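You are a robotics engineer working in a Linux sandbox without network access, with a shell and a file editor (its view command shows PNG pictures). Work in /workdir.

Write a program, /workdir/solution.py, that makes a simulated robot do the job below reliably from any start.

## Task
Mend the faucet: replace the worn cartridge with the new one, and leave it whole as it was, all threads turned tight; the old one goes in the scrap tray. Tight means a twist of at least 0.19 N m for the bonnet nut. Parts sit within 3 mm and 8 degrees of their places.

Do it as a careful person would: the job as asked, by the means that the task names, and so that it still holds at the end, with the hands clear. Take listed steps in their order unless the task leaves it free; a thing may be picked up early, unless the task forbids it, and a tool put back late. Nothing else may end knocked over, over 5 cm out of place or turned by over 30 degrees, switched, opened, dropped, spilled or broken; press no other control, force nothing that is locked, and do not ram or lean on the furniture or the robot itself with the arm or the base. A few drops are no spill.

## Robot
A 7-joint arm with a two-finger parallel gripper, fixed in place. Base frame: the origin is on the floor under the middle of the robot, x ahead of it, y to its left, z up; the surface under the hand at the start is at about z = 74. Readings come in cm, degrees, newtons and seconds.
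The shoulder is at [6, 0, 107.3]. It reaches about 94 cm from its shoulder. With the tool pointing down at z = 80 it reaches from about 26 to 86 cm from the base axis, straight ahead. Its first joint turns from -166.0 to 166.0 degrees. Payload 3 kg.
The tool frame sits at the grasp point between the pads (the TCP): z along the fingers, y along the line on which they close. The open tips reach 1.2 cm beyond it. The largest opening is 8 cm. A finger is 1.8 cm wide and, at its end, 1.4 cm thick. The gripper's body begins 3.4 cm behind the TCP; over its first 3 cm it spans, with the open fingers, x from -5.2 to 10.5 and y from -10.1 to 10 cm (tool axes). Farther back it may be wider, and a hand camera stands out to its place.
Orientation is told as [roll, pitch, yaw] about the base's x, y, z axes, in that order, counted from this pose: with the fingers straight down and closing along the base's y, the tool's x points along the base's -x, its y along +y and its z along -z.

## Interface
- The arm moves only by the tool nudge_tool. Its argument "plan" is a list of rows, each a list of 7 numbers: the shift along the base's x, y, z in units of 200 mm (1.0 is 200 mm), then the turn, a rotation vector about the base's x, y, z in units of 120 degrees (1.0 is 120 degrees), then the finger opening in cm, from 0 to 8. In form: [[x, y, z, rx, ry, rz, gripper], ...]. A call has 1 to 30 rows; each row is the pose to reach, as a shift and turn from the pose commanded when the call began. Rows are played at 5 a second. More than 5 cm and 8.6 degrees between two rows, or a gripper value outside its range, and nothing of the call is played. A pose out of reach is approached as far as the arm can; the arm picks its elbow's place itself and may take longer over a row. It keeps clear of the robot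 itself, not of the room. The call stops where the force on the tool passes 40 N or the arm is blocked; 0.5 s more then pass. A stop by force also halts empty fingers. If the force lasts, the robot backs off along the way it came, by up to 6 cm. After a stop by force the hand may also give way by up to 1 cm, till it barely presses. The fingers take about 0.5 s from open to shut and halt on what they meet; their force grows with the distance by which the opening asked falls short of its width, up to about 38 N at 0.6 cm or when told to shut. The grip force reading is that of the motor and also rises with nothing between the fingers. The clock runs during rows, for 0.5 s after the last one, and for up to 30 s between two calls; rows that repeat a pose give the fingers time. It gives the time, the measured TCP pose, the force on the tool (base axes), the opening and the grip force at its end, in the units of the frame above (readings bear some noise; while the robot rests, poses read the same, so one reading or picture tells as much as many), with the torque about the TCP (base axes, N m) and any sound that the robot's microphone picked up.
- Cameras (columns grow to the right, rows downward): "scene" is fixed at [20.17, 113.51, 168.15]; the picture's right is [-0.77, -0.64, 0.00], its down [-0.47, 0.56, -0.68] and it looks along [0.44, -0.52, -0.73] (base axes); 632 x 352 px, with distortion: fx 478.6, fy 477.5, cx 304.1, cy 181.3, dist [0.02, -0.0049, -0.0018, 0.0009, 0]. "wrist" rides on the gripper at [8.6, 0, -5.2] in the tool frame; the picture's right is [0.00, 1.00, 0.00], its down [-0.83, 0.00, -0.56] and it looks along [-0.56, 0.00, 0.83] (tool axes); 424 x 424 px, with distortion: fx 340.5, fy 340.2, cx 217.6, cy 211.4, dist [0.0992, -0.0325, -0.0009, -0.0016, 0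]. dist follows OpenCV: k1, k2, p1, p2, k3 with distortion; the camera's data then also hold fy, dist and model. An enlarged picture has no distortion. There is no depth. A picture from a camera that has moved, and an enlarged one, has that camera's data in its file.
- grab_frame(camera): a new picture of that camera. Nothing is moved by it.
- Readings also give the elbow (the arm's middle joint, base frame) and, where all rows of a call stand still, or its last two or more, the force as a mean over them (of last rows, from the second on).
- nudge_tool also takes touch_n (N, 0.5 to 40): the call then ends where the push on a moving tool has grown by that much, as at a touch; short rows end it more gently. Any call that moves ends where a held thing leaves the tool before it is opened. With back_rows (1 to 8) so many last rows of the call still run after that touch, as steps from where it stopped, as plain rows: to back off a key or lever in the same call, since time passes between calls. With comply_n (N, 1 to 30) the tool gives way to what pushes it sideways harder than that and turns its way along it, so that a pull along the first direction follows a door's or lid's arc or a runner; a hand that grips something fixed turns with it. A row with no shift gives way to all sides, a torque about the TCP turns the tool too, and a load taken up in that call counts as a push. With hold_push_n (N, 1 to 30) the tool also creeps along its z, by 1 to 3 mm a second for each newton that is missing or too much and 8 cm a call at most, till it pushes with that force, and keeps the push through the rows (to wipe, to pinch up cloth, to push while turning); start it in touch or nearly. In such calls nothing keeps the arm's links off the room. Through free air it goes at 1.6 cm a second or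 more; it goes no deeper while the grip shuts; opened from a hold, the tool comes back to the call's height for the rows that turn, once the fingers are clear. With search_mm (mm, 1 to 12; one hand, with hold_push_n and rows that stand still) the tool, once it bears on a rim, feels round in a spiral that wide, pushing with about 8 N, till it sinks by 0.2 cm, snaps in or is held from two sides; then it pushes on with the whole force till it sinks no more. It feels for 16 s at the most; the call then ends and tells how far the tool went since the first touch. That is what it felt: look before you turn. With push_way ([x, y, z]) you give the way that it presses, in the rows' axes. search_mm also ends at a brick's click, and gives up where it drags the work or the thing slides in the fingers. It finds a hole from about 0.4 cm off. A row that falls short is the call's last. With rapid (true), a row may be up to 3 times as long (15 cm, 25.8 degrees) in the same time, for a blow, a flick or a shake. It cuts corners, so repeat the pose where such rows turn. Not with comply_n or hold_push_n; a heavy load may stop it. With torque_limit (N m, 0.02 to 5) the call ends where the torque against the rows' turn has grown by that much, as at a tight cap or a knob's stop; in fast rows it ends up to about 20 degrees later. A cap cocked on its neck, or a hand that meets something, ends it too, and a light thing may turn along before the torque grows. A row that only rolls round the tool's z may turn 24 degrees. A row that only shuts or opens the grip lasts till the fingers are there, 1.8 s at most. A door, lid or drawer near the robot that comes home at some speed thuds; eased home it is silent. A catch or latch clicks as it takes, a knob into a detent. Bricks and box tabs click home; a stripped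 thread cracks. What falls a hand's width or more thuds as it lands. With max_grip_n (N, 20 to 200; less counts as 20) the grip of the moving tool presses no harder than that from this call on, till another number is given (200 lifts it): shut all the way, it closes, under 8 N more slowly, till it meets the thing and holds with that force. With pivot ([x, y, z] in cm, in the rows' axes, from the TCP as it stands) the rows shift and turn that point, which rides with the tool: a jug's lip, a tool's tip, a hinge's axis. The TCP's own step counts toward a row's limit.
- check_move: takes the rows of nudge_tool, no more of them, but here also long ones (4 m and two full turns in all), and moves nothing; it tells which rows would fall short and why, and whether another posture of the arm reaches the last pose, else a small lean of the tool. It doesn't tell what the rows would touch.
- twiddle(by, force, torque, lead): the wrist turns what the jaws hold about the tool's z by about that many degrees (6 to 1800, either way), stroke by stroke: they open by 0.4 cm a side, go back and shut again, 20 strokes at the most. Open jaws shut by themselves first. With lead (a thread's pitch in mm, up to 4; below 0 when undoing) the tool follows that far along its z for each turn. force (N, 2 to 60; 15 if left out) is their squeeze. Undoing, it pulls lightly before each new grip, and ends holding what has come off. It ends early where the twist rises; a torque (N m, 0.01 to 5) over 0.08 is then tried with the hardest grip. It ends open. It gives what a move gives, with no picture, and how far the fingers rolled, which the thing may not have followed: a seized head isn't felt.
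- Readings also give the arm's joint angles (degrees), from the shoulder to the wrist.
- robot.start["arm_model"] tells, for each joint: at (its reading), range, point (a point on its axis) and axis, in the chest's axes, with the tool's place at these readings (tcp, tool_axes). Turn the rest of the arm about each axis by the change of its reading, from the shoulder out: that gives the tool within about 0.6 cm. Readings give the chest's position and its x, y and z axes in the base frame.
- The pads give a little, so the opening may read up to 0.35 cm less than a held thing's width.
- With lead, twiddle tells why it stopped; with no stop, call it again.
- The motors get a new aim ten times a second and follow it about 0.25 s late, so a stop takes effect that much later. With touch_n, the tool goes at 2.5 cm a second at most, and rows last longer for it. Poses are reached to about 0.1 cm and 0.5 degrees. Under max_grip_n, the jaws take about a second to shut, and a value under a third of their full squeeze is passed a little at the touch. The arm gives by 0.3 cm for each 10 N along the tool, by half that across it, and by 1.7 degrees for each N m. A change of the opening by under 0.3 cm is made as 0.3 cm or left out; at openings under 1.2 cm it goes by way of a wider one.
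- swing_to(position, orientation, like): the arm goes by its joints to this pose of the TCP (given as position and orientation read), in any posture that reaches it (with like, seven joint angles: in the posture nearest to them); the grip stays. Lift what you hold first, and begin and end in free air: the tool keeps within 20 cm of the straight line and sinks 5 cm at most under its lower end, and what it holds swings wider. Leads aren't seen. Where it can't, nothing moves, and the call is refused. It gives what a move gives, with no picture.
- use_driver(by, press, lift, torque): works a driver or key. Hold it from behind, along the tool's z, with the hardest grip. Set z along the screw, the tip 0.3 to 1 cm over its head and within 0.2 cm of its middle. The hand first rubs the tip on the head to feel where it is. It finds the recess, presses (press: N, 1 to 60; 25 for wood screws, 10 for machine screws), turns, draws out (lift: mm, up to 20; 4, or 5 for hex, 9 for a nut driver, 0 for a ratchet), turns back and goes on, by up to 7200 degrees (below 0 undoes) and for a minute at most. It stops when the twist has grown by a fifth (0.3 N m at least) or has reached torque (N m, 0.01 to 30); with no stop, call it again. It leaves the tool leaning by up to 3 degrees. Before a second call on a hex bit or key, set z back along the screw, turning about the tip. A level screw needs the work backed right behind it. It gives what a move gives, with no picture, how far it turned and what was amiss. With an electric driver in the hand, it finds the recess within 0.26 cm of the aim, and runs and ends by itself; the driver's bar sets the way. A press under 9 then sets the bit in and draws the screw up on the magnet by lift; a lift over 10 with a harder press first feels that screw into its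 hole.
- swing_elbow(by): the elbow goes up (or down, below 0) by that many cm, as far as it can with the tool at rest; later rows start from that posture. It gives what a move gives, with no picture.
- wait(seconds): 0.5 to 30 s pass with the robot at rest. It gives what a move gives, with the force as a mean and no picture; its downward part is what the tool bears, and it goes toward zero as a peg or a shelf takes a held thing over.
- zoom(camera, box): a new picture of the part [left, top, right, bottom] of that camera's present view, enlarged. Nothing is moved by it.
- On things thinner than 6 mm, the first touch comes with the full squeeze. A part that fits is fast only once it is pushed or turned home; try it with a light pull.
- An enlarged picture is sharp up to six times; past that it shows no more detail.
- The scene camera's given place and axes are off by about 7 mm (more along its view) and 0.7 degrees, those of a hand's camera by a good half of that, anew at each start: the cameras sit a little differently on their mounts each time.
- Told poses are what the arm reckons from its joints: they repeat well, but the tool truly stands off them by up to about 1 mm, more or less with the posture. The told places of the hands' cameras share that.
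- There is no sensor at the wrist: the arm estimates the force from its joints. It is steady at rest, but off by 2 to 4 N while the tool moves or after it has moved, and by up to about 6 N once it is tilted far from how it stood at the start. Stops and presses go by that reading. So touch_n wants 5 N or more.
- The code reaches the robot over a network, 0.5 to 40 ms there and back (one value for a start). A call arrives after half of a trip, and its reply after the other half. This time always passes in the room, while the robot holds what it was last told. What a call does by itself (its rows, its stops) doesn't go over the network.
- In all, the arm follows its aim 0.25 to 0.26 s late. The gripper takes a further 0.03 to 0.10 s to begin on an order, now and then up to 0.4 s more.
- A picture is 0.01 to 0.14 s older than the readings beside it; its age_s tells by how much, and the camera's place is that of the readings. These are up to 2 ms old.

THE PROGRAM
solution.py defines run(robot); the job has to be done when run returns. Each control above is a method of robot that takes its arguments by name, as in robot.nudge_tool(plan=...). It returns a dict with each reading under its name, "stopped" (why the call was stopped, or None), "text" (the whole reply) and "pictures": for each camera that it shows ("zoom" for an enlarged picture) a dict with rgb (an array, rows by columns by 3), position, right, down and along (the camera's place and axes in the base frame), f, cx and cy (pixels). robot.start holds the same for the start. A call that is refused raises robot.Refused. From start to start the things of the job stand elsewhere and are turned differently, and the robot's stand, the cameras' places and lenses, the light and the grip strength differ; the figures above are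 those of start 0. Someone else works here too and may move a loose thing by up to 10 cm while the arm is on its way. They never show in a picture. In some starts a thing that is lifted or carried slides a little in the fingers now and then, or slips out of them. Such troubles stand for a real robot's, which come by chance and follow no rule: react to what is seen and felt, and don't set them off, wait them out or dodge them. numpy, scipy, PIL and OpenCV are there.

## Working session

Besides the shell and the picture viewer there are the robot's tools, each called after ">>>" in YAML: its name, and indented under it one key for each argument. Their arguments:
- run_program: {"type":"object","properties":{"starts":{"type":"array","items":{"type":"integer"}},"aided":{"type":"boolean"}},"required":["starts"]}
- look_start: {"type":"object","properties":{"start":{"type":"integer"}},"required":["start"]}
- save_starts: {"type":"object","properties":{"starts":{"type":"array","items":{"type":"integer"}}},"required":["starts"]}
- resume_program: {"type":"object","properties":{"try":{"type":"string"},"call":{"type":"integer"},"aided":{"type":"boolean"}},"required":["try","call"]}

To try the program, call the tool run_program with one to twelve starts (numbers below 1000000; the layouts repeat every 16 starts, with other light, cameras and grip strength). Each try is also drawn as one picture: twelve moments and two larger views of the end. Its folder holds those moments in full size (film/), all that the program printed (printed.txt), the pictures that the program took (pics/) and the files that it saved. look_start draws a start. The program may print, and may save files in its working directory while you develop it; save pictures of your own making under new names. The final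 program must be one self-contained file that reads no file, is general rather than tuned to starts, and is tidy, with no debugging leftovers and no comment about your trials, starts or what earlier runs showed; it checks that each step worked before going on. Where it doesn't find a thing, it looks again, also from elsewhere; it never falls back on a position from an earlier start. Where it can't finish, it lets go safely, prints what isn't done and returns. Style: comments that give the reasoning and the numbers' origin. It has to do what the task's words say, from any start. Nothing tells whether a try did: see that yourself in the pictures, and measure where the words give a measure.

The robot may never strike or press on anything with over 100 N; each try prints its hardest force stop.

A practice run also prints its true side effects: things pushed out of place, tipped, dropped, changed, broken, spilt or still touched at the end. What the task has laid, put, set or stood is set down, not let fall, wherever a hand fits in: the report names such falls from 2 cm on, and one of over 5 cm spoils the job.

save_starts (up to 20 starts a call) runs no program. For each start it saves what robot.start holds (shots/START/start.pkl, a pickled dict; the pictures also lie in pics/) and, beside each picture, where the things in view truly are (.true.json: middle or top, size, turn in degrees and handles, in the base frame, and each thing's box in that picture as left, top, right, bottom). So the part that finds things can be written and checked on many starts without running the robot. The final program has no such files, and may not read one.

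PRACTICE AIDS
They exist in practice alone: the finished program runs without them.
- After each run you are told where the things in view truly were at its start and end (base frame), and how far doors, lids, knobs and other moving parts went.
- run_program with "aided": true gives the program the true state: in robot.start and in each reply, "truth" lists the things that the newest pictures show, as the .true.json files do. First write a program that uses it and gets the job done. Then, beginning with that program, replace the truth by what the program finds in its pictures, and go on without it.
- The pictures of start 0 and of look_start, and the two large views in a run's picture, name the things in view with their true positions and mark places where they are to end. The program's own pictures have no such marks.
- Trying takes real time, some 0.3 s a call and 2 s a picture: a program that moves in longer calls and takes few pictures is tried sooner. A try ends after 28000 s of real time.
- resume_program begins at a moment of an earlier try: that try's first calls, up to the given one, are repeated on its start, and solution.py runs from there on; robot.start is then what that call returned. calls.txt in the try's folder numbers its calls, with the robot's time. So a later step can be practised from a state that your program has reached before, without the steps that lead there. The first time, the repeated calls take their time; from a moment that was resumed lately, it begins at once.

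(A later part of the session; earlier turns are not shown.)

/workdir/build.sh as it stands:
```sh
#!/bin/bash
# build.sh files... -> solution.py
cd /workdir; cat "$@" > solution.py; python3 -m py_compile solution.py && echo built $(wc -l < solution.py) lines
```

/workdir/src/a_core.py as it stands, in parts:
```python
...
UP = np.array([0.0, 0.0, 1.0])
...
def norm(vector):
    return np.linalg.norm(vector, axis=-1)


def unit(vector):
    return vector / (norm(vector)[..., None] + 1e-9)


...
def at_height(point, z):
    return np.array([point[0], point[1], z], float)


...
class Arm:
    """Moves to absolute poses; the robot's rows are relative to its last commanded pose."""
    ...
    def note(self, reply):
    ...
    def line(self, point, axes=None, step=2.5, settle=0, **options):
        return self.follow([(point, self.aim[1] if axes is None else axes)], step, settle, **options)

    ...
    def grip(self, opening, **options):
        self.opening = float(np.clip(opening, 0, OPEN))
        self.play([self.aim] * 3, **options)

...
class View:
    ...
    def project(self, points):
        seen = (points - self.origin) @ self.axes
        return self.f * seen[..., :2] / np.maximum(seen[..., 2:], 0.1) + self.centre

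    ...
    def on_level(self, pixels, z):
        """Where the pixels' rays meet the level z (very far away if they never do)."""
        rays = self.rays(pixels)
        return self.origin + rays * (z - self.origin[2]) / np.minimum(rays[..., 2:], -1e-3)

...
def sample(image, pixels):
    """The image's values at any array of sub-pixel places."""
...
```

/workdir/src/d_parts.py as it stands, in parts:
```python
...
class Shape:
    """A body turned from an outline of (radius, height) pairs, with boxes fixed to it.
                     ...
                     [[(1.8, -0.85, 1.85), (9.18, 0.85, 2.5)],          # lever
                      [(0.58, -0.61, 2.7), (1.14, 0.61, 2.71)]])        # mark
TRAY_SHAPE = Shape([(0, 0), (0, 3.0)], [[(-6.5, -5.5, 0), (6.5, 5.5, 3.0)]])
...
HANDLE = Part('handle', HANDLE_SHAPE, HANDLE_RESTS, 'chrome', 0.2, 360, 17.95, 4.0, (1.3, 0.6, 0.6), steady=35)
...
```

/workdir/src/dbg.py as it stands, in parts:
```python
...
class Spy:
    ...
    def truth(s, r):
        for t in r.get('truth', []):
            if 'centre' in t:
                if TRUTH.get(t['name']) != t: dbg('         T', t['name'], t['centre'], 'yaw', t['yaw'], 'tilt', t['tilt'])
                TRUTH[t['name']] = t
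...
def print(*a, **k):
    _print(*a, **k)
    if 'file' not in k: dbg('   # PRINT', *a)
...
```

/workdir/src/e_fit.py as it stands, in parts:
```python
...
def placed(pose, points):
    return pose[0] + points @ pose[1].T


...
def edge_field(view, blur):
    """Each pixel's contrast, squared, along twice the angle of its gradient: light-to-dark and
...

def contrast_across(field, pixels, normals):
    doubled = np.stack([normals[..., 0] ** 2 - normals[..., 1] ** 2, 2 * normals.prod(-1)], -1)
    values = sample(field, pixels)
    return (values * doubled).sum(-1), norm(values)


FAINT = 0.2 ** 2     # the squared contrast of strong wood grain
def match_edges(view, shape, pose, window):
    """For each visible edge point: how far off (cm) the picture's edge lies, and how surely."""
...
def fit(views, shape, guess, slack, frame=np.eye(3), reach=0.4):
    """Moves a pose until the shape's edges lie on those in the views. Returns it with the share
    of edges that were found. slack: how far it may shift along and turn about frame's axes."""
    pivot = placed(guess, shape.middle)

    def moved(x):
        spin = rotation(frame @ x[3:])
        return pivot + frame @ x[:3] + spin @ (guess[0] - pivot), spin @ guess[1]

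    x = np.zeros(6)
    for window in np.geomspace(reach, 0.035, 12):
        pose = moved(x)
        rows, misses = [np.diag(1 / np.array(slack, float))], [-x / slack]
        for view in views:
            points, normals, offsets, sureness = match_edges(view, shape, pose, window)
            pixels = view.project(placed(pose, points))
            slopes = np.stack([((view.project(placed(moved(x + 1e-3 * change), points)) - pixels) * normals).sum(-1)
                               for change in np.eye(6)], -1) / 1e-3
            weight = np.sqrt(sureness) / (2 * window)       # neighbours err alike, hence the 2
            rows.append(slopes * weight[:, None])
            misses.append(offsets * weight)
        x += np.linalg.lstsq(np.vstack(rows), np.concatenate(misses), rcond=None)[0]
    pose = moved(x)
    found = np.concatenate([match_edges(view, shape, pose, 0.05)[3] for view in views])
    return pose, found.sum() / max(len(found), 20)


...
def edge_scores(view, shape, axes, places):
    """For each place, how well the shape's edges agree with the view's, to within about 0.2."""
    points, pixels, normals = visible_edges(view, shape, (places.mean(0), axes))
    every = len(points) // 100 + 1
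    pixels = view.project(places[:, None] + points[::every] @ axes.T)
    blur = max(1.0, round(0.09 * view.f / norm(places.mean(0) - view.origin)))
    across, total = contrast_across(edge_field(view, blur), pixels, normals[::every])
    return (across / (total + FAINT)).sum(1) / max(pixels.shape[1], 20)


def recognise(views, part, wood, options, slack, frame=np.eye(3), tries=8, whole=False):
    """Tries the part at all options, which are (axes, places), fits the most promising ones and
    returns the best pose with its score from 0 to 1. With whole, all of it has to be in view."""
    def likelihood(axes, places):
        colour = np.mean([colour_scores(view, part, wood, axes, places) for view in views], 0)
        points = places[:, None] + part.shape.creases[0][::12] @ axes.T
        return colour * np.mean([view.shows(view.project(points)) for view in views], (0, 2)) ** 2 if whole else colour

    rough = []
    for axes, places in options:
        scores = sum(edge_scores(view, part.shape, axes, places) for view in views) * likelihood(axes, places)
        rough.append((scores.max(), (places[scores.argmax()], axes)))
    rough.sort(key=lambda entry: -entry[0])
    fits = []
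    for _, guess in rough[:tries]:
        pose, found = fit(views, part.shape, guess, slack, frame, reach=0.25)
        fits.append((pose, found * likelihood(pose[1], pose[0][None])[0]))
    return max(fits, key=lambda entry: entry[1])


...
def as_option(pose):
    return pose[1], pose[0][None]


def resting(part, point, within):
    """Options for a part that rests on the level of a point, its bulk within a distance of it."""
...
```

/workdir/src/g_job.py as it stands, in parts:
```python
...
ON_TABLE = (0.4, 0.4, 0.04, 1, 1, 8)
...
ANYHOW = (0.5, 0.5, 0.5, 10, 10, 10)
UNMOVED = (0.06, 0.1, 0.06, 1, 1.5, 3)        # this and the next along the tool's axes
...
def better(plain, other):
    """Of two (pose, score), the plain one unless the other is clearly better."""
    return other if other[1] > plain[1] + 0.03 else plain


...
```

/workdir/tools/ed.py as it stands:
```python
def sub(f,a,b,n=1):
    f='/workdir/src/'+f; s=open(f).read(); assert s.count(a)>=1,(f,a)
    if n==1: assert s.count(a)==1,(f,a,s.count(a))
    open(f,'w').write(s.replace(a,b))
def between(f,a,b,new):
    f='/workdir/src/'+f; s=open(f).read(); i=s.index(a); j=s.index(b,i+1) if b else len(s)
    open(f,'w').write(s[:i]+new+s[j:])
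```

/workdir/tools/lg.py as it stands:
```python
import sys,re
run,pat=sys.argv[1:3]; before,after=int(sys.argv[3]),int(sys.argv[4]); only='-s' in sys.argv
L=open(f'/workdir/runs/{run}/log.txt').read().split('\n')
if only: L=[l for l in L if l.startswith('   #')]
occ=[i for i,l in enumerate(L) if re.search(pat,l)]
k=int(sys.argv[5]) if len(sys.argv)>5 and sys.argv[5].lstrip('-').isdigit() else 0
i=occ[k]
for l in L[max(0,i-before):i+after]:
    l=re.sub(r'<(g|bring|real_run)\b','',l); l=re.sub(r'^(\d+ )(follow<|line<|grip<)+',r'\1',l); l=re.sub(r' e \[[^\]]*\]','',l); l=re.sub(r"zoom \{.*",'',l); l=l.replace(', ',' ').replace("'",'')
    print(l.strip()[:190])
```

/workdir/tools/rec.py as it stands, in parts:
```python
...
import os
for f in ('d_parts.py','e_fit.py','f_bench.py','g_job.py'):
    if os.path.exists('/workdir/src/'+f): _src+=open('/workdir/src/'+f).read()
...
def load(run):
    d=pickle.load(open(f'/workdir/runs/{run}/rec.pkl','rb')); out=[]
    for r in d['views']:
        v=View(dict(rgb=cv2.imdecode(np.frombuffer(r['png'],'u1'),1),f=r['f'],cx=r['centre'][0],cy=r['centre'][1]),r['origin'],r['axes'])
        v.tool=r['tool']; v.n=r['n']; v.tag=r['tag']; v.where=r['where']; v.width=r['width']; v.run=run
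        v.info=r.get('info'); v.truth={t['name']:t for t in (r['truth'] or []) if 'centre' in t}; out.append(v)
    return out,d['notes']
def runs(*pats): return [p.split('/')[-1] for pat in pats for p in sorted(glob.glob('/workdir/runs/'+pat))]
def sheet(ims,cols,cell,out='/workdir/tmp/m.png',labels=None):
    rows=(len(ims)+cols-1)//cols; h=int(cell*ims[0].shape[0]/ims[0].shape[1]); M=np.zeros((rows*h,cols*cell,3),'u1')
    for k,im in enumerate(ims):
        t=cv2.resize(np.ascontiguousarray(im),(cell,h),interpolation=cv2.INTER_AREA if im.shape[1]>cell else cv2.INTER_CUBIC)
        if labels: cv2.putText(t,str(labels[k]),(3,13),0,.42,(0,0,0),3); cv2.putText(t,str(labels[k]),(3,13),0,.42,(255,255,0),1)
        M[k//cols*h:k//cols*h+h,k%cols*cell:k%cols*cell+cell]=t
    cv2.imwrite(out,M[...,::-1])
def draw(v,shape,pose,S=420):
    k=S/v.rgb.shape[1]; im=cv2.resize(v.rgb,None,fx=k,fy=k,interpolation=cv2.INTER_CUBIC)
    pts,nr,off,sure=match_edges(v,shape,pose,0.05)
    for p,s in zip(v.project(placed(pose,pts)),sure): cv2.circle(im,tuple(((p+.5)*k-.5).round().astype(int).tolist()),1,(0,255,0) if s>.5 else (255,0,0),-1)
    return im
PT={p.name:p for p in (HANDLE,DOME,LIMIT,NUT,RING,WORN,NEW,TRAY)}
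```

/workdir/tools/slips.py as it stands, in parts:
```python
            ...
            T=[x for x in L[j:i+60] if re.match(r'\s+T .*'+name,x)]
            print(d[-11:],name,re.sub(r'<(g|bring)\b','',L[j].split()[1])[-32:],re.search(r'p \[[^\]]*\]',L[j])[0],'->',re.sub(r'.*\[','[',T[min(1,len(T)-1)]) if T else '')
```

View /workdir/tmp/m.png

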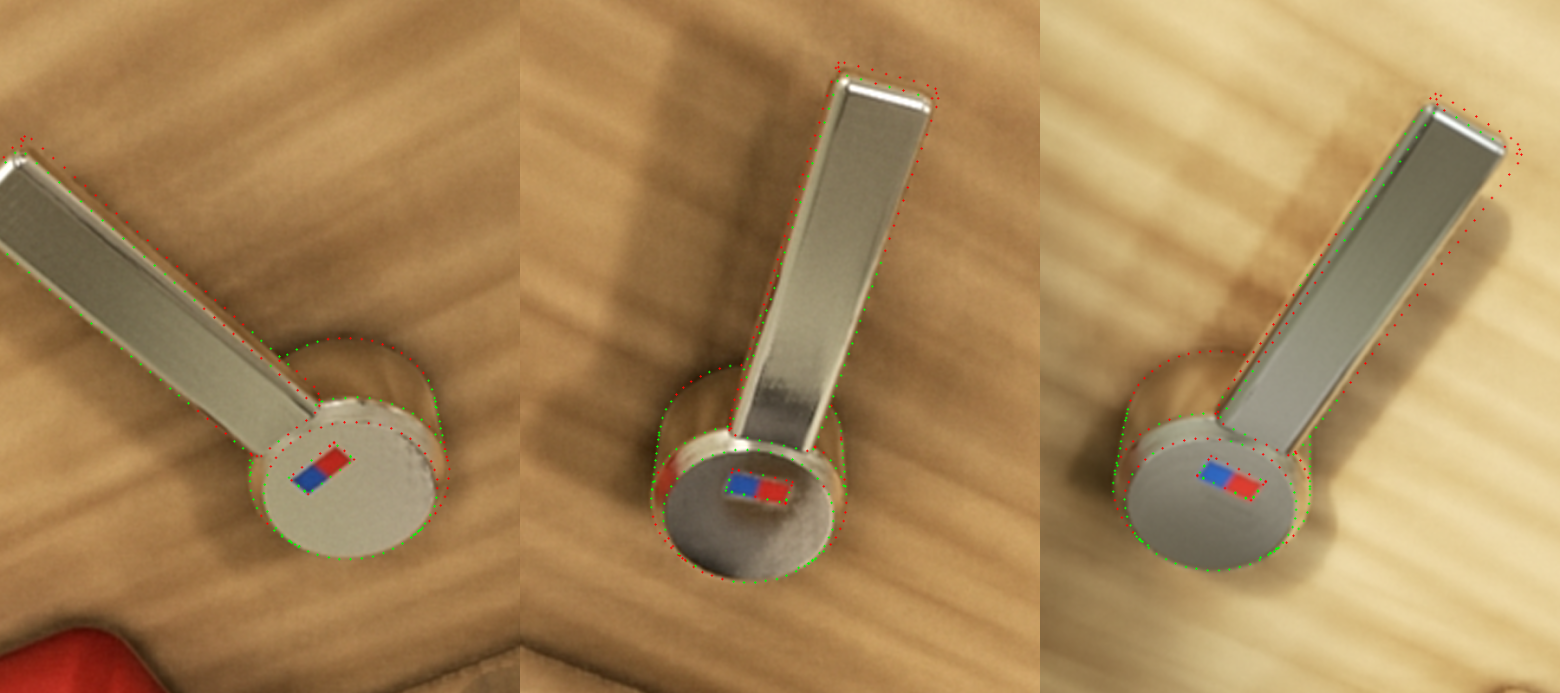

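```bash
cd /workdir && python3 - <<'E'
exec(open('/workdir/tools/ed.py').read())
between('e_fit.py','def contrast_across','FAINT =','''def doubled(normals):
    return np.stack([normals[..., 0] ** 2 - normals[..., 1] ** 2, 2 * normals.prod(-1)], -1)


def contrast_across(field, pixels, normals):
    values = sample(field, pixels)
    return (values * doubled(normals)).sum(-1), norm(values)


def share_found(found, pixels, normals):
    """Averages how well edge points were found. Points that fall together count once, and the
    mean is a geometric one over two directions, so that one long line is not enough."""
    def size(weights):
        return np.sqrt(np.maximum(np.maximum(weights.sum(-1), 0) ** 2 - norm(weights @ doubled(normals)) ** 2, 0))
    if len(pixels) < 12:
        return np.zeros(found.shape[:-1])
    apart = np.ptp(pixels, axis=0).max() / 40
    weights = 1 / np.exp(-(norm(pixels[:, None] - pixels) / apart) ** 2).sum(1)
    return size(found * weights) / (size(weights) + 1e-9)


''')
sub('e_fit.py','''    found = np.concatenate([match_edges(view, shape, pose, 0.05)[3] for view in views])
    return pose, found.sum() / max(len(found), 20)
''','''    shares_found = []
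    for view in views:
        points, normals, _, sureness = match_edges(view, shape, pose, 0.05)
        shares_found.append(share_found(sureness, view.project(placed(pose, points)), unit(normals)))
    return pose, np.mean(shares_found)
''')
between('e_fit.py','    every = len(points) // 100 + 1','def recognise','''    every = len(points) // 100 + 1
    points, pixels, normals = points[::every], pixels[::every], normals[::every]
    blur = max(1.0, round(0.09 * view.f / norm(places.mean(0) - view.origin)))
    across, total = contrast_across(edge_field(view, blur), view.project(places[:, None] + points @ axes.T), normals)
    return share_found(across / (total + FAINT), pixels, normals)


''')
sub('e_fit.py',"return vector / (norm(vector)[..., None] + 1e-9)","",n=0) if False else None
E
cat > tmp/a7.py <<'E'
exec(open('/workdir/tools/rec.py').read())
import multiprocessing as mp
cv2.setNumThreads(1)
S=[]
for run in runs('026*'):
    V,N=load(run)
    H=[v for v in V if v.info and v.info[0]=='handle' and 'faucet handle' in v.truth and norm(placed(v.info[1],np.array([3.6,0,1.35]))-v.truth['faucet handle']['centre'])<0.6]
    kinds={}
    for v in H:
        k=v.tag.split(':')[0]+('far' if 'pick' not in v.where else '')
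        kinds.setdefault(k,[]).append(v)
    for k,vs in kinds.items(): S+= vs if k.startswith('look_at') else vs[-1:]
    if run[-2:]=='49': v=[v for v in V if v.n==451][0]; v.info=V[-1].info; S.append(v)
print(len(S))
def mk(p):
    return Shape([(0,0),(p[0],p[1]),(p[0],p[2]),(p[3],p[4]),(0,p[4])],[[(1.8,-p[5],p[6]),(p[7],p[5],p[8])],[(p[9],-p[10],p[4]),(p[11],p[10],p[4]+.01)]])
def one(a):
    p,i=a; v=S[i]; sh=mk(p); pose=v.info[1]
    t=v.truth['faucet handle']; c=np.array(t['centre']); 
    if 'look_on' not in v.tag and 'measure' not in v.tag: sl=(.3,.3,.03,.5,.5,3)
    else: sl=(.15,.15,.1,1,1,3)
    pose,sc=fit([v],sh,pose,sl,reach=0.12)
    return sc,*((placed(pose,np.array([3.6,0,1.35]))-c)@pose[1])
p=np.array([2.0,.03,2.27,1.72,2.7,.85,1.85,9.18,2.5,.58,.61,1.14])
with mp.Pool(2) as P:
    def ev(p): return np.array(P.map(one,[(p,i) for i in range(len(S))]))
    best=ev(p); print(best.mean(0),np.sort(best[:,0])[:6])
    for step in (.1,.05):
        for k in (7,5,8,6,9,11,10,3,2,0,1):
            for sg in (-1,1):
                moved=False
                while True:
                    q=p.copy(); q[k]+=sg*step; r=ev(q)
                    if r[:,0].mean()>best[:,0].mean()+.001: p,best,moved=q,r,True
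                    else: break
                if moved: break
        print(p,best.mean(0),np.sort(best[:,0])[:6],flush=True)
for k in set(v.tag for v in S): print(k,best[[v.tag==k for v in S]].mean(0))
E
time python3 tmp/a7.py
```

```text
50
[ 0.69 -0.16  0.02 -0.09] [0.42 0.51 0.53 0.57 0.59 0.6 ]
[2.   0.03 2.27 1.72 2.7  0.85 1.85 9.18 2.5  0.58 0.61 1.04] [ 0.71 -0.16  0.02 -0.09] [0.44 0.53 0.54 0.59 0.6  0.62]
[2.   0.08 2.27 1.72 2.7  0.85 1.85 9.18 2.5  0.58 0.61 1.04] [ 0.71 -0.15  0.02 -0.09] [0.43 0.54 0.55 0.6  0.6  0.63]
measure_load:handle [ 0.72 -0.18  0.04 -0.11]
look_again:handle [ 0.71 -0.16  0.02 -0.08]
look_at:handle [ 0.55 -0.11  0.01  0.  ]
look_on_post:handle [ 0.76 -0.12  0.02 -0.12]
real	0m59.541s
user	1m43.216s
sys	0m0.326s
```

```bash
cd /workdir && python3 - <<'E'
s=open('tmp/a7.py').read()
s=s[:s.index('def one')]+'''
def one(a):
    p,i,free=a; v=S[i]; sh=mk(p); pose=v.info[1]
    t=v.truth['faucet handle']; c=np.array(t['centre'])
    if not free:
        pose=(pose[0]-((placed(pose,np.array([3.6,0,1.35]))-c)@pose[1][:,0])*pose[1][:,0],pose[1]); sl=(.015,.1,.05,.5,.5,2)
    else: sl=(.3,.3,.03,.5,.5,3) if 'look_on' not in v.tag and 'measure' not in v.tag else (.15,.15,.1,1,1,3)
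    pose,sc=fit([v],sh,pose,sl,frame=pose[1],reach=0.08 if not free else .2)
    return sc,*((placed(pose,np.array([3.6,0,1.35]))-c)@pose[1])
p=np.array([2.0,.03,2.27,1.72,2.7,.85,1.85,9.18,2.5,.58,.61,1.04])
with mp.Pool(2) as P:
    def ev(p,free=False): return np.array(P.map(one,[(p,i,free) for i in range(len(S))]))
    best=ev(p); print(best.mean(0),np.sort(best[:,0])[:6])
    for steps in ((-.3,-.2,-.1,.1,.2),(-.1,-.05,.05,.1)):
        for k in (7,8,6,5,9,11,10,3,2,4,0,1):
            p0=p.copy()
            for d in steps:
                q=p0.copy(); q[k]+=d; r=ev(q)
                if r[:,0].mean()>best[:,0].mean()+.001: p,best=q,r
        print(p,best.mean(0),np.sort(best[:,0])[:6],flush=True)
    best=ev(p,True)
for k in set(v.tag for v in S): print(k,best[[v.tag==k for v in S]].mean(0))
'''
open('tmp/a8.py','w').write(s)
E
time python3 tmp/a8.py
```

```text
50
[ 0.58 -0.01  0.02 -0.04] [0.21 0.21 0.22 0.23 0.26 0.28]
[2.   0.13 2.27 1.72 2.7  0.85 2.05 8.88 2.5  0.58 0.61 1.04] [ 0.61 -0.01  0.02 -0.04] [0.28 0.29 0.33 0.36 0.36 0.38]
[2.   0.18 2.27 1.72 2.7  0.85 2.1  8.88 2.45 0.58 0.61 1.04] [ 0.61 -0.01  0.02 -0.03] [0.28 0.31 0.33 0.36 0.38 0.39]
look_at:handle [ 0.56 -0.1   0.02  0.02]
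look_on_post:handle [ 0.76 -0.09  0.02 -0.07]
measure_load:handle [ 0.68 -0.15  0.04 -0.08]
look_again:handle [ 0.67 -0.15  0.02 -0.07]
real	2m24.017s
user	4m13.048s
sys	0m0.574s
```

```bash
cd /workdir && sed -i 's/\[(0.58, -0.61, 2.7), (1.14, 0.61, 2.71)\]/[(0.58, -0.61, 2.7), (1.06, 0.61, 2.71)]/' src/d_parts.py && cat > tmp/a9.py <<'E'
exec(open('/workdir/tools/rec.py').read())
import multiprocessing as mp, collections
cv2.setNumThreads(1)
NAME = {'handle': 'faucet handle', 'dome': 'trim dome'}
J=[];P_=[]
for run in runs('026*'):
    V,N=load(run)
    for v in V:
        v.wood=N['wood']; v.level=N['F'][2]
        if v.info and v.info[0]!='scrap tray':
            t=v.truth.get(NAME.get(v.info[0],v.info[0]))
            if t and norm(placed(v.info[1],PT[v.info[0]].shape.middle+[3.6*(v.info[0]=='handle'),0,0])-t['centre'])<0.6: P_.append(v)
    C=[v for v in V if 'close_up' in v.where and 'search' in v.where and v.info and v.info[0]!='scrap tray']
    for i,v in enumerate(C):
        for j,n in enumerate(('handle','dome','bonnet nut','pressure ring','limit ring','worn cartridge','new cartridge')):
            if NAME.get(n,n) in v.truth and v.truth[NAME.get(n,n)]['centre'][2]<84: continue
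            if (i+j)%3==0 or n==v.info[0]: J.append((v,n))
print(len(J),len(P_))
def neg(i):
    v,n=J[i]; part=PT[n]; p=at_height(v.on_level(np.array(v.rgb.shape[1::-1])/2,v.level+1),v.level)
    flat=recognise([v],part,v.wood,resting(part,p,4.5 if part is HANDLE else 2.7),ON_TABLE,tries=12,whole=True)
    r=better(flat,recognise([v],part,v.wood,[as_option(flat[0])],ANYHOW,whole=True)); v.fields={}
    return r
def pos(i):
    v=P_[i]; r=recognise([v],PT[v.info[0]],v.wood,[as_option(v.info[1])],UNMOVED)[1]; v.fields={}; return r
with mp.Pool(2) as P:
    R=P.map(pos,range(0,len(P_),2)); D=collections.defaultdict(list)
    for v,r in zip(P_[::2],R): D[v.info[0],v.tag.split(':')[0]].append(r)
    for k in sorted(D): print(k,len(D[k]),np.sort(D[k])[:3],'%.2f'%np.median(D[k]))
    R=P.map(neg,range(len(J)))
D=collections.defaultdict(list)
for (v,n),r in zip(J,R): D[n].append(r[1])
for k in D: print(k,len(D[k]),np.sort(D[k])[::-1][:8])
o=np.argsort([-r[1] for r in R])[:12]
sheet([draw(J[i][0],PT[J[i][1]].shape,R[i][0],330) for i in o],4,330,labels=['%s %.2f'%(J[i][1],R[i][1]) for i in o])
E
time python3 tmp/a9.py
```

```text
293 872
('bonnet nut', 'look_again') 28 [0.76 0.76 0.77] 0.85
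('bonnet nut', 'look_at') 1 [0.82] 0.82
('bonnet nut', 'look_on_post') 17 [0.65 0.65 0.66] 0.70
('bonnet nut', 'measure_load') 22 [0.81 0.81 0.82] 0.85
('dome', 'look_again') 28 [0.63 0.63 0.66] 0.69
('dome', 'look_on_post') 16 [0.61 0.62 0.62] 0.66
('dome', 'measure_load') 22 [0.67 0.68 0.68] 0.71
('handle', 'look_again') 47 [0.56 0.56 0.56] 0.70
('handle', 'look_at') 2 [0.51 0.55] 0.53
('handle', 'look_on_post') 11 [0.73 0.76 0.76] 0.78
('handle', 'measure_load') 38 [0.66 0.67 0.69] 0.75
('limit ring', 'look_again') 29 [0.86 0.87 0.87] 0.90
('limit ring', 'look_on_post') 11 [0.69 0.71 0.72] 0.74
('limit ring', 'measure_load') 22 [0.75 0.77 0.78] 0.83
('new cartridge', 'look_again') 23 [0.76 0.77 0.77] 0.80
('new cartridge', 'look_at') 13 [0.74 0.75 0.77] 0.78
('new cartridge', 'look_on_post') 7 [0.74 0.74 0.74] 0.77
('new cartridge', 'measure_load') 12 [0.78 0.79 0.82] 0.83
('pressure ring', 'look_again') 26 [0.79 0.81 0.83] 0.91
('pressure ring', 'look_on_post') 12 [0.48 0.5  0.52] 0.55
('pressure ring', 'measure_load') 22 [0.52 0.58 0.6 ] 0.68
('worn cartridge', 'look_again') 9 [0.68 0.69 0.72] 0.73
('worn cartridge', 'look_on_post') 7 [0.59 0.63 0.66] 0.66
('worn cartridge', 'measure_load') 11 [0.68 0.7  0.7 ] 0.72
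handle 12 [0.37 0.23 0.19 0.19 0.19 0.16 0.15 0.15]
pressure ring 61 [0.41 0.39 0.37 0.36 0.35 0.35 0.34 0.33]
bonnet nut 58 [0.26 0.22 0.17 0.15 0.15 0.14 0.14 0.14]
worn cartridge 57 [0.75 0.74 0.69 0.68 0.67 0.65 0.64 0.64]
limit ring 50 [0.23 0.22 0.07 0.06 0.05 0.04 0.   0.  ]
dome 48 [0.36 0.36 0.35 0.34 0.33 0.29 0.27 0.26]
new cartridge 7 [0.03 0.01 0.   0.   0.   0.   0.  ]
real	2m6.539s
user	3m56.466s
sys	0m3.088s
```

View /workdir/tmp/m.png

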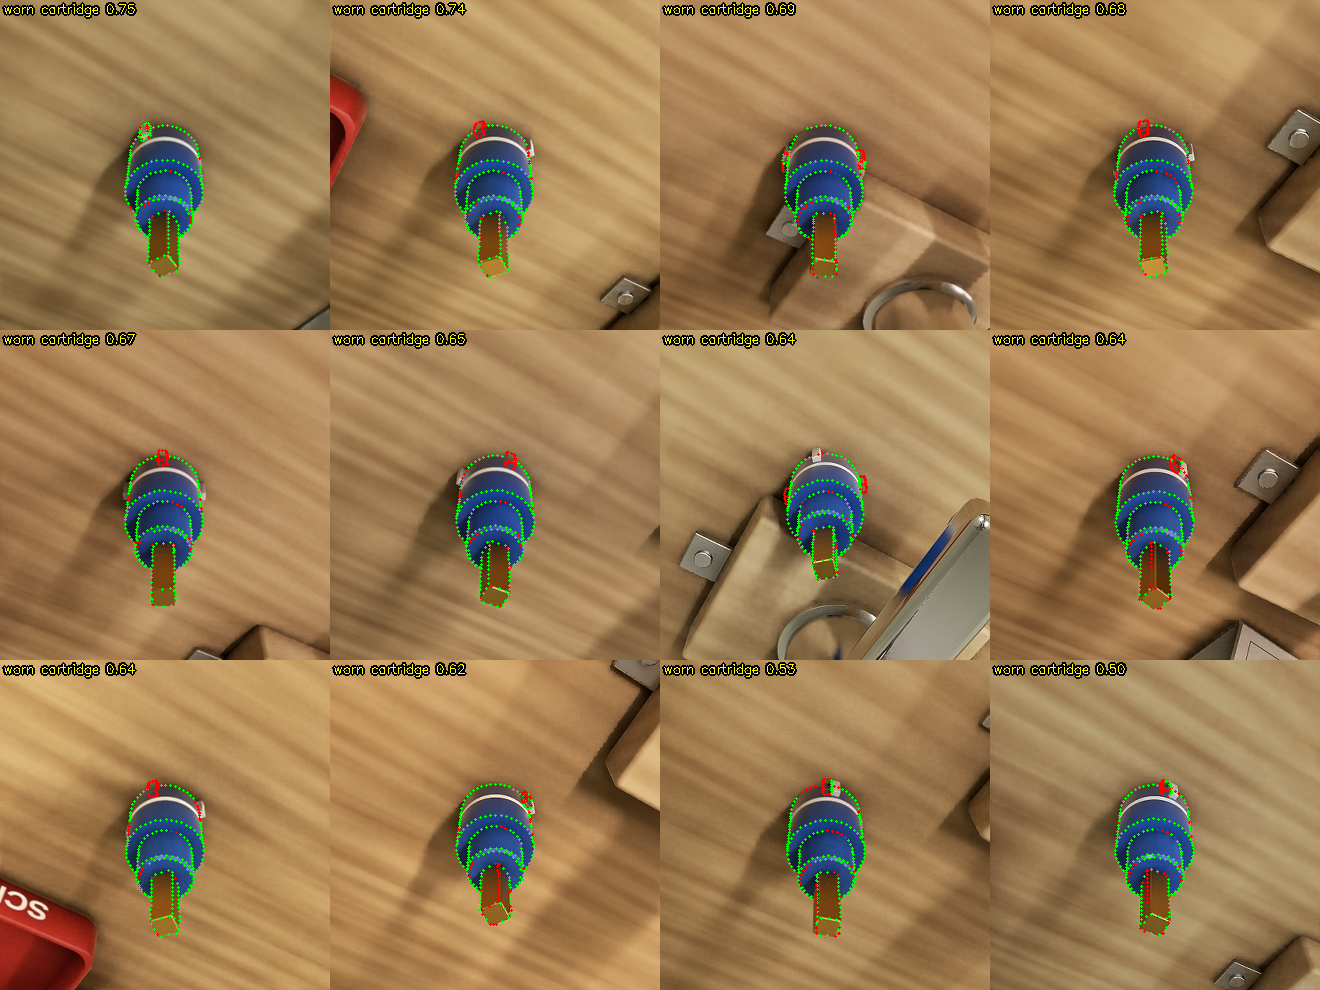

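```bash
cd /workdir && python3 tools/lg.py 026_start57 'arm was stopped' 8 3; python3 tools/lg.py 026_start60 'STOP.*(force|N)' 3 3 -1 | head -0; grep -h 'STOP' runs/026_start*/log.txt | grep -v -E 'touch|left the tool' | sed -E 's/<(g|bring)//g; s/e \[[^]]*\]//' | cut -c1-260; grep -h 'release_twist ' runs/026_start48/log.txt | grep '#' | tr -d '\n' | sed 's/   # release_twist//g'; echo; grep -h 'press_dome' runs/026_start*/log.txt | grep -v -E 'travel|rise' | sed -E 's/.*<press_dome[^ ]*//; s/e \[[^]]*\]//; s/ o \[[^]]*\]//' | cut -c1-200
```

```text
374 zoom<zoom<look_on_post<locate
# look_on_post dome 0.69 at [64.93 45.03 88.77] tilt 0.2 yaw -90.0 err [-0.07  0.03 -0.03] tilt 0
375 travel<press_dome<fasten  t 651.5 p [64.94 44.91 94.96] o [0.0 0.1 0.1] F [0.3 0.9 0.1] Tz 0.13 w 3.61 0.1
376 feel_to<press_dome<fasten {touch_n: 7.0} t 654.8 p [64.99 45.04 93.14] o [0.1 -0.1 0.1] F [1.2 -0.3 5.8] Tz 0.16 w 3.68 0.0 STOP stopped in row 14: the force on the tool changed by as mu
T trim dome [65.0 44.9 88.8] yaw -93.0 tilt 1
377 press_dome<fasten  t 656.3 p [64.93 45.02 92.86] o [-0.1 0.1 0.1] F [-1.4 -2.2 13.9] Tz 0.19 w 3.64 11.7  heard: snap
T trim dome [65.0 45.0 88.7] yaw -93.0 tilt 0
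378 rise<press_dome<fasten  t 656.9 p [64.89 45.01 92.97] o [-0.2 0.1 0.1] F [0.3 0.3 2.5] Tz 0.17 w 3.56 0.1 STOP stopped in row 1: the held thing left the tool; the commanded pose is now t
# PRINT the arm was stopped on its way; trying again
379 back_off  t 658.0 p [64.89 45.0 93.02] o [-0.2 0.1 0.1] F [0.5 0.1 2.2] Tz 0.13 w 5.76 0.1
380 back_off  t 659.5 p [64.96 44.96 97.05] o [-0.1 0.1 0.1] F [0.7 0.3 1.1] Tz 0.04 w 5.76 0.2
393 follow<line<press_dome<fasten  t 670.9 p [70.19, 39.91, 92.87] o [0.0, -0.2, -0.2]  F [-1.1, 0.0, 0.5] Tz 0.06 w 3.67 0.7 STOP stopped in row 2: the force on the tool passed its limit at 45 N (the readi heard: snap
 -0.01 0.00 0.04 0.04 0.27 0.73 0.92
 {'touch_n': 7.0} t 679.5 p [65.12, 49.93, 93.05]  F [-0.2, -1.6, 3.6] Tz -0.1 w 3.38 2.0 STOP stopped in row 15: the force on the tool changed by as much as was asked; t 
  t 681.0 p [65.1, 49.85, 93.07]  F [-0.9, -1.9, 6.0] Tz -0.11 w 3.61 0.0  
  t 682.0 p [65.12, 49.85, 93.05]  F [-1.7, -2.3, 7.3] Tz -0.1 w 3.61 0.0  
  t 682.9 p [65.14, 49.86, 93.02]  F [-2.9, -3.6, 10.4] Tz -0.08 w 3.57 0.1  
  t 683.8 p [65.14, 49.89, 92.99]  F [-3.1, -5.1, 11.9] Tz -0.05 w 3.57 0.1  
  t 684.8 p [65.13, 49.88, 92.98]  F [-2.8, -2.7, 12.9] Tz -0.09 w 3.61 0.1  
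  t 685.7 p [65.13, 49.92, 92.97]  F [-3.0, -4.3, 16.0] Tz -0.06 w 3.57 0.0  
  t 686.6 p [65.15, 49.91, 92.96]  F [-4.0, -4.1, 17.4] Tz -0.05 w 3.57 0.1  
  t 687.6 p [65.16, 49.91, 92.96]  F [-4.7, -4.6, 19.0] Tz -0.04 w 3.57 0.0  
  t 688.5 p [65.16, 49.92, 92.95]  F [-4.6, -6.3, 22.1] Tz -0.02 w 3.57 0.0  
  t 689.4 p [65.17, 49.91, 92.95]  F [-6.1, -6.1, 23.6] Tz -0.01 w 3.57 0.0  
 {'touch_n': 7.0} t 681.5 p [20.02, 70.12, 92.88]  F [-0.7, 0.7, -1.8] Tz 0.15 w 4.1 0.1 STOP stopped in row 15: the force on the tool changed by as much as was asked; t 
  t 682.4 p [20.01, 70.06, 93.06]  F [-0.5, 0.9, 3.9] Tz 0.08 w 3.59 1.3  
  t 683.4 p [20.01, 70.09, 93.03]  F [0.2, -0.3, 6.5] Tz 0.03 w 3.59 2.3  
  t 684.3 p [20.01, 70.09, 93.02]  F [0.1, -0.4, 8.1] Tz 0.03 w 3.59 1.9  
  t 685.2 p [20.01, 70.11, 93.02]  F [0.2, -0.6, 9.5] Tz 0.04 w 3.59 2.1  
  t 686.1 p [20.01, 70.17, 93.0]  F [-0.2, -1.1, 12.3] Tz 0.08 w 3.63 3.2  
  t 688.0 p [20.0, 70.25, 93.11]  F [-0.4, 1.5, 6.0] Tz 0.15 w 2.65 0.7 STOP stopped in row 2: the held thing left the tool; the commanded pose is now t heard: snap
 {'touch_n': 7.0} t 675.1 p [65.07, 44.98, 93.18]  F [1.9, 1.3, 5.4] Tz -0.23 w 3.3 1.1 STOP stopped in row 15: the force on the tool changed by as much as was asked; t 
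  t 676.0 p [65.01, 44.97, 92.97]  F [2.4, 1.7, 4.8] Tz -0.17 w 3.62 0.9  
  t 677.5 p [65.09, 44.95, 93.12]  F [2.3, 1.4, 10.3] Tz -0.17 w 3.62 0.1  
  t 678.4 p [65.11, 44.98, 93.09]  F [2.5, 1.0, 11.6] Tz -0.17 w 3.58 0.0  
  t 679.8 p [65.08, 45.09, 93.05]  F [2.2, 3.1, 12.3] Tz -0.2 w 3.55 0.0  heard: snap
 {'touch_n': 7.0} t 686.2 p [-0.02, 70.17, 93.24]  F [1.5, 0.4, 4.8] Tz 0.03 w 3.35 2.8 STOP stopped in row 15: the force on the tool changed by as much as was asked; t 
  t 687.1 p [-0.03, 70.14, 93.22]  F [1.2, 0.3, 6.6] Tz -0.09 w 3.38 2.7  
  t 688.0 p [-0.02, 70.15, 93.19]  F [1.1, 0.5, 8.2] Tz -0.09 w 3.38 4.0  
  t 688.9 p [-0.03, 70.16, 93.16]  F [1.6, 0.0, 10.4] Tz -0.02 w 3.43 5.2  
  t 689.8 p [0.0, 70.17, 93.13]  F [1.0, -0.3, 14.0] Tz -0.03 w 3.46 6.1  
  t 690.7 p [-0.02, 70.15, 93.12]  F [1.9, 0.5, 15.5] Tz -0.05 w 3.46 6.5  
  t 691.6 p [-0.01, 70.18, 93.11]  F [1.4, -0.5, 17.3] Tz -0.13 w 3.46 6.6  
  t 692.6 p [0.01, 70.16, 93.01]  F [4.0, -2.6, 19.5] Tz -0.03 w 3.51 7.9  heard: snap
 {'touch_n': 7.0} t 658.0 p [-0.02, 70.03, 93.05]  F [-0.1, -1.0, 1.2] Tz 0.08 w 3.66 1.2 STOP stopped in row 14: the force on the tool changed by as much as was asked; t 
  t 659.0 p [-0.04, 70.08, 93.21]  F [-0.5, -1.5, 4.7] Tz 0.08 w 3.55 0.0  
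  t 659.9 p [-0.04, 70.12, 93.19]  F [-0.2, -1.8, 6.6] Tz 0.08 w 3.55 0.9  
  t 660.8 p [-0.06, 70.14, 93.19]  F [-0.2, -2.2, 10.5] Tz 0.06 w 3.55 0.3  
  t 661.8 p [-0.03, 70.1, 93.16]  F [0.4, -0.8, 12.2] Tz 0.08 w 3.59 0.6  
  t 662.7 p [-0.15, 70.09, 93.11]  F [-1.3, -3.0, 14.0] Tz -0.01 w 3.55 0.0  heard: snap
 {'touch_n': 7.0} t 703.8 p [65.06, 39.96, 93.24]  F [0.2, -2.0, 3.1] Tz -0.08 w 3.63 0.1 STOP stopped in row 14: the force on the tool changed by as much as was asked; t 
  t 704.7 p [65.05, 39.96, 93.22]  F [0.6, -2.2, 5.0] Tz -0.08 w 3.63 0.0  
  t 705.6 p [65.1, 39.96, 93.15]  F [-0.4, -2.5, 6.6] Tz 0.01 w 3.6 0.1  
  t 706.5 p [65.12, 39.97, 93.12]  F [-0.9, -3.2, 9.5] Tz 0.0 w 3.6 0.1  
  t 707.4 p [65.09, 39.96, 93.11]  F [0.0, -1.6, 11.1] Tz 0.05 w 3.63 0.1  
  t 708.3 p [65.12, 39.97, 93.1]  F [-0.8, -2.3, 13.4] Tz 0.03 w 3.6 0.2  
  t 709.2 p [65.11, 39.97, 93.11]  F [-1.7, -2.9, 16.4] Tz 0.01 w 3.6 0.0  
  t 710.1 p [65.12, 39.97, 93.1]  F [-2.1, -3.4, 18.2] Tz 0.04 w 3.6 0.1  
  t 711.0 p [65.12, 39.98, 93.1]  F [-3.8, -4.5, 21.5] Tz 0.08 w 3.57 0.1  
  t 711.9 p [65.12, 39.98, 93.09]  F [-4.4, -5.2, 23.4] Tz 0.07 w 3.57 0.1  
  t 712.8 p [65.13, 39.99, 93.09]  F [-5.6, -6.2, 26.9] Tz 0.07 w 3.57 0.1  
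 {'touch_n': 7.0} t 769.0 p [49.46, 56.51, 92.78]  F [-0.1, 1.7, -1.0] Tz -0.01 w 4.45 0.0 STOP stopped in row 15: the force on the tool changed by as much as was asked; t 
  t 769.9 p [49.43, 56.57, 92.99]  F [0.0, 0.7, 2.9] Tz -0.04 w 3.49 2.8  
  t 770.9 p [49.44, 56.57, 92.96]  F [-0.4, 0.8, 5.9] Tz -0.06 w 3.52 3.8  
  t 771.8 p [49.45, 56.57, 92.94]  F [-0.7, 0.8, 7.5] Tz -0.03 w 3.55 4.3  
  t 772.7 p [49.48, 56.61, 92.92]  F [-0.8, 0.3, 9.1] Tz -0.04 w 3.58 4.7  
  t 773.7 p [49.5, 56.64, 92.92]  F [-0.9, 0.3, 10.7] Tz -0.04 w 3.58 4.8  
  t 774.6 p [49.51, 56.68, 92.89]  F [-0.5, -1.0, 14.3] Tz -0.04 w 3.58 4.9  
  t 775.6 p [49.53, 56.63, 92.86]  F [-0.8, -0.2, 15.2] Tz -0.06 w 3.58 5.9  
  t 776.7 p [49.58, 56.7, 93.09]  F [2.0, 1.6, 6.8] Tz -0.13 w 2.91 0.1  heard: snap
 {'touch_n': 7.0} t 654.8 p [64.99, 45.04, 93.14]  F [1.2, -0.3, 5.8] Tz 0.16 w 3.68 0.0 STOP stopped in row 14: the force on the tool changed by as much as was asked; t 
  t 656.3 p [64.93, 45.02, 92.86]  F [-1.4, -2.2, 13.9] Tz 0.19 w 3.64 11.7  heard: snap
 {'touch_n': 7.0} t 665.8 p [64.99, 44.99, 92.89]  F [1.6, 0.0, 3.1] Tz 0.21 w 3.58 1.2 STOP stopped in row 16: the force on the tool changed by as much as was asked; t 
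  t 666.7 p [65.0, 44.99, 92.86]  F [1.4, -0.2, 5.2] Tz 0.22 w 3.6 1.5  
  t 667.6 p [65.02, 44.99, 92.84]  F [1.2, -0.6, 6.8] Tz 0.21 w 3.62 2.5  
  t 668.5 p [65.02, 45.01, 92.86]  F [0.5, -1.0, 8.6] Tz 0.19 w 3.62 2.2  
  t 669.4 p [65.03, 45.0, 92.84]  F [1.7, -0.1, 11.5] Tz 0.18 w 3.65 3.2  
  t 670.8 p [65.12, 45.03, 92.88]  F [1.4, -0.6, 2.5] Tz 0.18 w 3.65 0.0 STOP stopped in row 2: the held thing left the tool; the commanded pose is now t 
 {'touch_n': 7.0} t 687.2 p [70.03, 45.03, 93.03]  F [-1.7, -1.5, 1.0] Tz -0.07 w 3.62 0.2 STOP stopped in row 15: the force on the tool changed by as much as was asked; t 
  t 688.1 p [70.04, 45.02, 93.01]  F [-1.6, -1.7, 2.6] Tz -0.06 w 3.64 1.1  
  t 689.5 p [70.02, 45.1, 93.12]  F [-0.7, 0.5, 6.7] Tz -0.22 w 3.56 0.1  
  t 690.4 p [70.05, 45.09, 93.1]  F [-1.6, 0.1, 9.1] Tz -0.21 w 3.58 0.1  
  t 691.3 p [70.02, 45.1, 93.09]  F [-0.4, -0.2, 10.6] Tz -0.23 w 3.58 0.0  
  t 692.2 p [70.02, 45.09, 93.08]  F [-0.8, 0.8, 11.8] Tz -0.21 w 3.56 0.1  
  t 693.1 p [70.03, 45.09, 93.07]  F [-1.6, 0.2, 14.7] Tz -0.2 w 3.58 0.1  
  t 694.0 p [70.05, 45.07, 93.07]  F [-1.4, -0.9, 16.2] Tz -0.21 w 3.59 0.0  
  t 694.9 p [70.06, 45.08, 93.07]  F [-2.6, -1.6, 19.2] Tz -0.22 w 3.6 0.2  
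  t 695.8 p [70.07, 45.07, 93.07]  F [-3.3, -0.7, 20.7] Tz -0.22 w 3.58 0.1  
  t 696.7 p [70.08, 45.09, 93.06]  F [-4.0, -1.1, 23.4] Tz -0.24 w 3.59 0.0  
 {'touch_n': 7.0} t 668.3 p [64.98, 44.98, 93.19]  F [0.2, 0.1, 4.7] Tz 0.02 w 3.57 0.1 STOP stopped in row 15: the force on the tool changed by as much as was asked; t 
  t 669.2 p [64.98, 44.99, 93.16]  F [0.4, -0.5, 5.4] Tz 0.03 w 3.57 0.0  
  t 670.1 p [64.98, 45.0, 93.15]  F [1.4, -0.3, 7.4] Tz -0.02 w 3.57 0.1  
  t 671.1 p [65.0, 45.02, 93.13]  F [0.8, -0.9, 8.9] Tz -0.01 w 3.57 0.0  
  t 672.0 p [65.01, 45.04, 93.1]  F [-0.1, -1.6, 10.7] Tz -0.01 w 3.57 0.1  
  t 673.0 p [64.99, 45.04, 93.09]  F [-1.4, -2.9, 14.1] Tz 0.0 w 3.57 0.0  
  t 673.9 p [65.0, 45.04, 93.09]  F [-2.1, -3.5, 15.7] Tz 0.02 w 3.53 0.0  
  t 674.8 p [64.99, 45.03, 93.08]  F [0.3, -2.4, 17.0] Tz 0.06 w 3.57 0.0  
  t 675.8 p [65.0, 45.03, 93.07]  F [-0.7, -2.9, 20.0] Tz 0.09 w 3.57 0.1  
  t 676.7 p [65.0, 45.03, 93.07]  F [-0.9, -3.1, 21.5] Tz 0.07 w 3.57 0.1  
  t 677.6 p [65.0, 45.04, 93.06]  F [-2.1, -4.0, 24.6] Tz 0.09 w 3.53 0.0  
 {'touch_n': 7.0} t 664.0 p [70.13, 39.93, 93.02]  F [1.2, -0.6, 2.9] Tz 0.11 w 3.61 0.7 STOP stopped in row 15: the force on the tool changed by as much as was asked; t 
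  t 664.9 p [70.1, 39.91, 93.01]  F [-0.1, -2.0, 4.4] Tz 0.1 w 3.61 1.4  
  t 665.8 p [70.13, 39.94, 92.99]  F [-0.8, -1.6, 5.7] Tz 0.06 w 3.61 2.6  
  t 666.7 p [70.15, 39.95, 92.98]  F [-0.7, -1.9, 8.7] Tz -0.04 w 3.61 1.9  
  t 667.7 p [70.13, 39.94, 92.97]  F [0.1, -0.8, 10.4] Tz -0.06 w 3.61 1.7  
  t 668.6 p [70.12, 39.95, 92.96]  F [-0.4, -1.0, 13.4] Tz -0.04 w 3.61 2.7  
  t 669.5 p [70.15, 39.95, 92.94]  F [-0.5, -1.4, 14.8] Tz -0.05 w 3.64 3.2  
  t 670.9 p [70.19, 39.91, 92.87]  F [-1.1, 0.0, 0.5] Tz 0.06 w 3.67 0.7 STOP stopped in row 2: the force on the tool passed its limit at 45 N (the readi heard: snapException ignored on flushing sys.stdout:
BrokenPipeError: [Errno 32] Broken pipe
```

```bash
cd /workdir && for s in 48 55 58 59 60 56; do grep -m1 'travel<press_dome' runs/026_start$s/log.txt | cut -c1-110; done; cat > src/x_dome.py <<'E'

def run(robot):
    arm = Arm.__new__(Arm); arm.robot = robot; arm.note(robot.start); arm.aim = (arm.p, arm.axes)
    arm.grip(2.7)
    arm.line(arm.aim[0] - 3 * UP, step=0.15, touch_n=7)
    print(arm.p, arm.force, arm.width, 'snap' in arm.text)
    for _ in range(16):
        ok = arm.line(arm.aim[0] - 0.2 * UP, step=0.1)
        print(arm.p[2], arm.force, arm.width, 'snap' in arm.text, (arm.stopped or '')[:60])
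        if 'snap' in arm.text or arm.force[2] > 33 or not ok:
            break
    print(arm.line(arm.aim[0] + 4 * UP), arm.stopped)
    robot.grab_frame(camera='wrist')
E
./build.sh src/a_core.py src/x_dome.py
```

```text
386 follow<travel<press_dome<fasten<bring  t 676.0 p [65.04, 49.89, 94.83] o [-0.1, 0.1, -0.1] e [-0.03 -0.   
406 follow<travel<press_dome<fasten<bring  t 700.4 p [65.03, 39.98, 94.98] o [0.1, 0.1, 0.0] e [ 0.01  0.01 -0
407 follow<travel<press_dome<fasten<bring  t 683.7 p [69.99, 45.03, 95.0] o [-0.1, 0.0, 0.1] e [-0.01  0.02 -0
379 follow<travel<press_dome<fasten<bring  t 664.7 p [64.9, 44.96, 95.0] o [-0.1, 0.0, 0.1] e [-0.02  0.01 -0.
385 follow<travel<press_dome<fasten<bring  t 660.5 p [70.07, 39.88, 94.96] o [0.1, 0.1, -0.1] e [-0.01 -0.01 -
419 follow<travel<press_dome<fasten<bring  t 765.4 p [49.4, 56.54, 94.96] o [0.1, 0.1, 45.1] e [-0.02 -0.   -0
built 334 lines
```

>>> resume_program:
  try: "026_start55"
  call: 406
  aided: true

```text
start 55: the program ran to its end; ended at 713 s after 11 calls; force stops 0; side effects: none; picture: runs/027_start55/film.png
truly, at the start (base frame, cm): new cartridge middle [54.3, 23.0, 78.1], turned -60.0 degrees; faucet handle middle [61.4, 40.0, 93.2], turned -90.0 degrees; trim dome middle [65.0, 40.0, 88.7], turned -90.0 degrees; scrap tray top [66.0, 7.0, 74.4], turned -90.0 degrees
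truly, at the end (base frame, cm): new cartridge middle [65.0, 40.1, 89.8], turned -89.0 degrees; limit ring middle [64.9, 40.1, 91.5], turned -90.0 degrees; faucet handle middle [42.3, 54.1, 75.3], turned -91.0 degrees; bonnet nut middle [65.0, 40.0, 88.0], turned -174.0 degrees; trim dome middle [65.0, 40.0, 88.7], turned -90.0 degrees; worn cartridge middle [66.1, 7.0, 78.5], turned -91.0 degrees; scrap tray top [66.0, 7.0, 74.4], turned -90.0 degrees; scrap tray middle [66.0, 7.0, 75.5], turned -90.0 degrees
[65.05 40.01 93.25] [ 0.3 -0.5  1.3] 2.73 False
93.24 [ 0.  -0.8  3.9] 2.73 False 
93.24 [-0.6 -0.6  7.2] 2.73 False 
93.23 [-0.3 -0.1 10.1] 2.73 False 
93.23 [-1.5 -0.7 13.6] 2.73 False 
93.21 [-2.3 -1.3 17.1] 2.73 False 
93.2 [-2.6 -1.7 20.1] 2.73 False 
93.12 [-4.9 -3.6 22.4] 2.73 True 
True None
```

>>> resume_program:
  try: "026_start59"
  call: 379
  aided: true

```text
start 59: the program ran to its end; ended at 677 s after 11 calls; force stops 0; side effects: none; picture: runs/028_start59/film.png
truly, at the start (base frame, cm): new cartridge middle [58.2, 40.5, 78.1], turned 43.0 degrees; faucet handle middle [61.4, 45.0, 93.2], turned -90.0 degrees; trim dome middle [65.0, 45.0, 88.7], turned -90.0 degrees; scrap tray top [66.0, 12.0, 74.4], turned -90.0 degrees
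truly, at the end (base frame, cm): new cartridge middle [65.0, 45.0, 89.8], turned -91.0 degrees; limit ring middle [65.0, 45.0, 91.5], turned -88.0 degrees; faucet handle middle [48.3, 26.1, 75.3], turned -90.0 degrees; bonnet nut middle [65.0, 45.0, 88.0], turned -177.0 degrees; trim dome middle [65.0, 45.0, 88.7], turned -91.0 degrees; worn cartridge middle [66.0, 12.0, 78.5], turned -90.0 degrees; scrap tray top [66.0, 12.0, 74.4], turned -90.0 degrees; leaflet middle [85.7, 64.6, 87.3], turned -101.0 degrees; scrap tray middle [66.0, 12.0, 75.5], turned -90.0 degrees
[64.9  44.96 93.22] [ 0.6 -0.4  2. ] 2.74 False
93.21 [ 0.4 -0.7  4.9] 2.74 False 
93.21 [-0.2 -1.   8. ] 2.74 False 
93.2 [-1.3 -1.8 11.2] 2.74 False 
93.2 [-1.3 -1.7 15.2] 2.74 False 
93.19 [-1.9 -2.8 18.3] 2.74 False 
93.18 [-1.3 -2.3 20.8] 2.74 False 
93.11 [-3.1 -4.3 23.1] 2.74 True 
True None
```

>>> resume_program:
  try: "026_start60"
  call: 385
  aided: true

```text
start 60: the program ran to its end; ended at 672 s after 10 calls; force stops 0; side effects: none; picture: runs/029_start60/film.png
truly, at the start (base frame, cm): new cartridge middle [74.6, 26.3, 78.1], turned 135.0 degrees; faucet handle middle [66.4, 40.0, 93.2], turned -90.0 degrees; trim dome middle [70.0, 40.0, 88.7], turned -90.0 degrees; scrap tray top [71.0, 7.0, 74.4], turned -90.0 degrees
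truly, at the end (base frame, cm): new cartridge middle [70.0, 40.0, 89.8], turned 90.0 degrees; limit ring middle [70.0, 40.0, 91.5], turned -90.0 degrees; faucet handle middle [54.3, 24.0, 75.3], turned -90.0 degrees; bonnet nut middle [70.0, 40.0, 88.0], turned -171.0 degrees; trim dome middle [70.0, 40.0, 88.7], turned -91.0 degrees; leaflet middle [94.0, 59.0, 87.3], turned -89.0 degrees; scrap tray middle [71.0, 7.0, 75.5], turned -90.0 degrees
[70.1  39.94 93.19] [ 0.3 -0.6  1.6] 2.72 False
93.19 [-0.1 -0.9  4.2] 2.72 False 
93.18 [-0.3 -0.5  7. ] 2.72 False 
93.17 [-0.9 -0.7 10.2] 2.72 False 
93.17 [-0.9 -0.6 13.2] 2.72 False 
93.15 [-1.2 -1.2 16. ] 2.72 False 
93.07 [-6.  -3.4 17.7] 2.72 True 
True None
```

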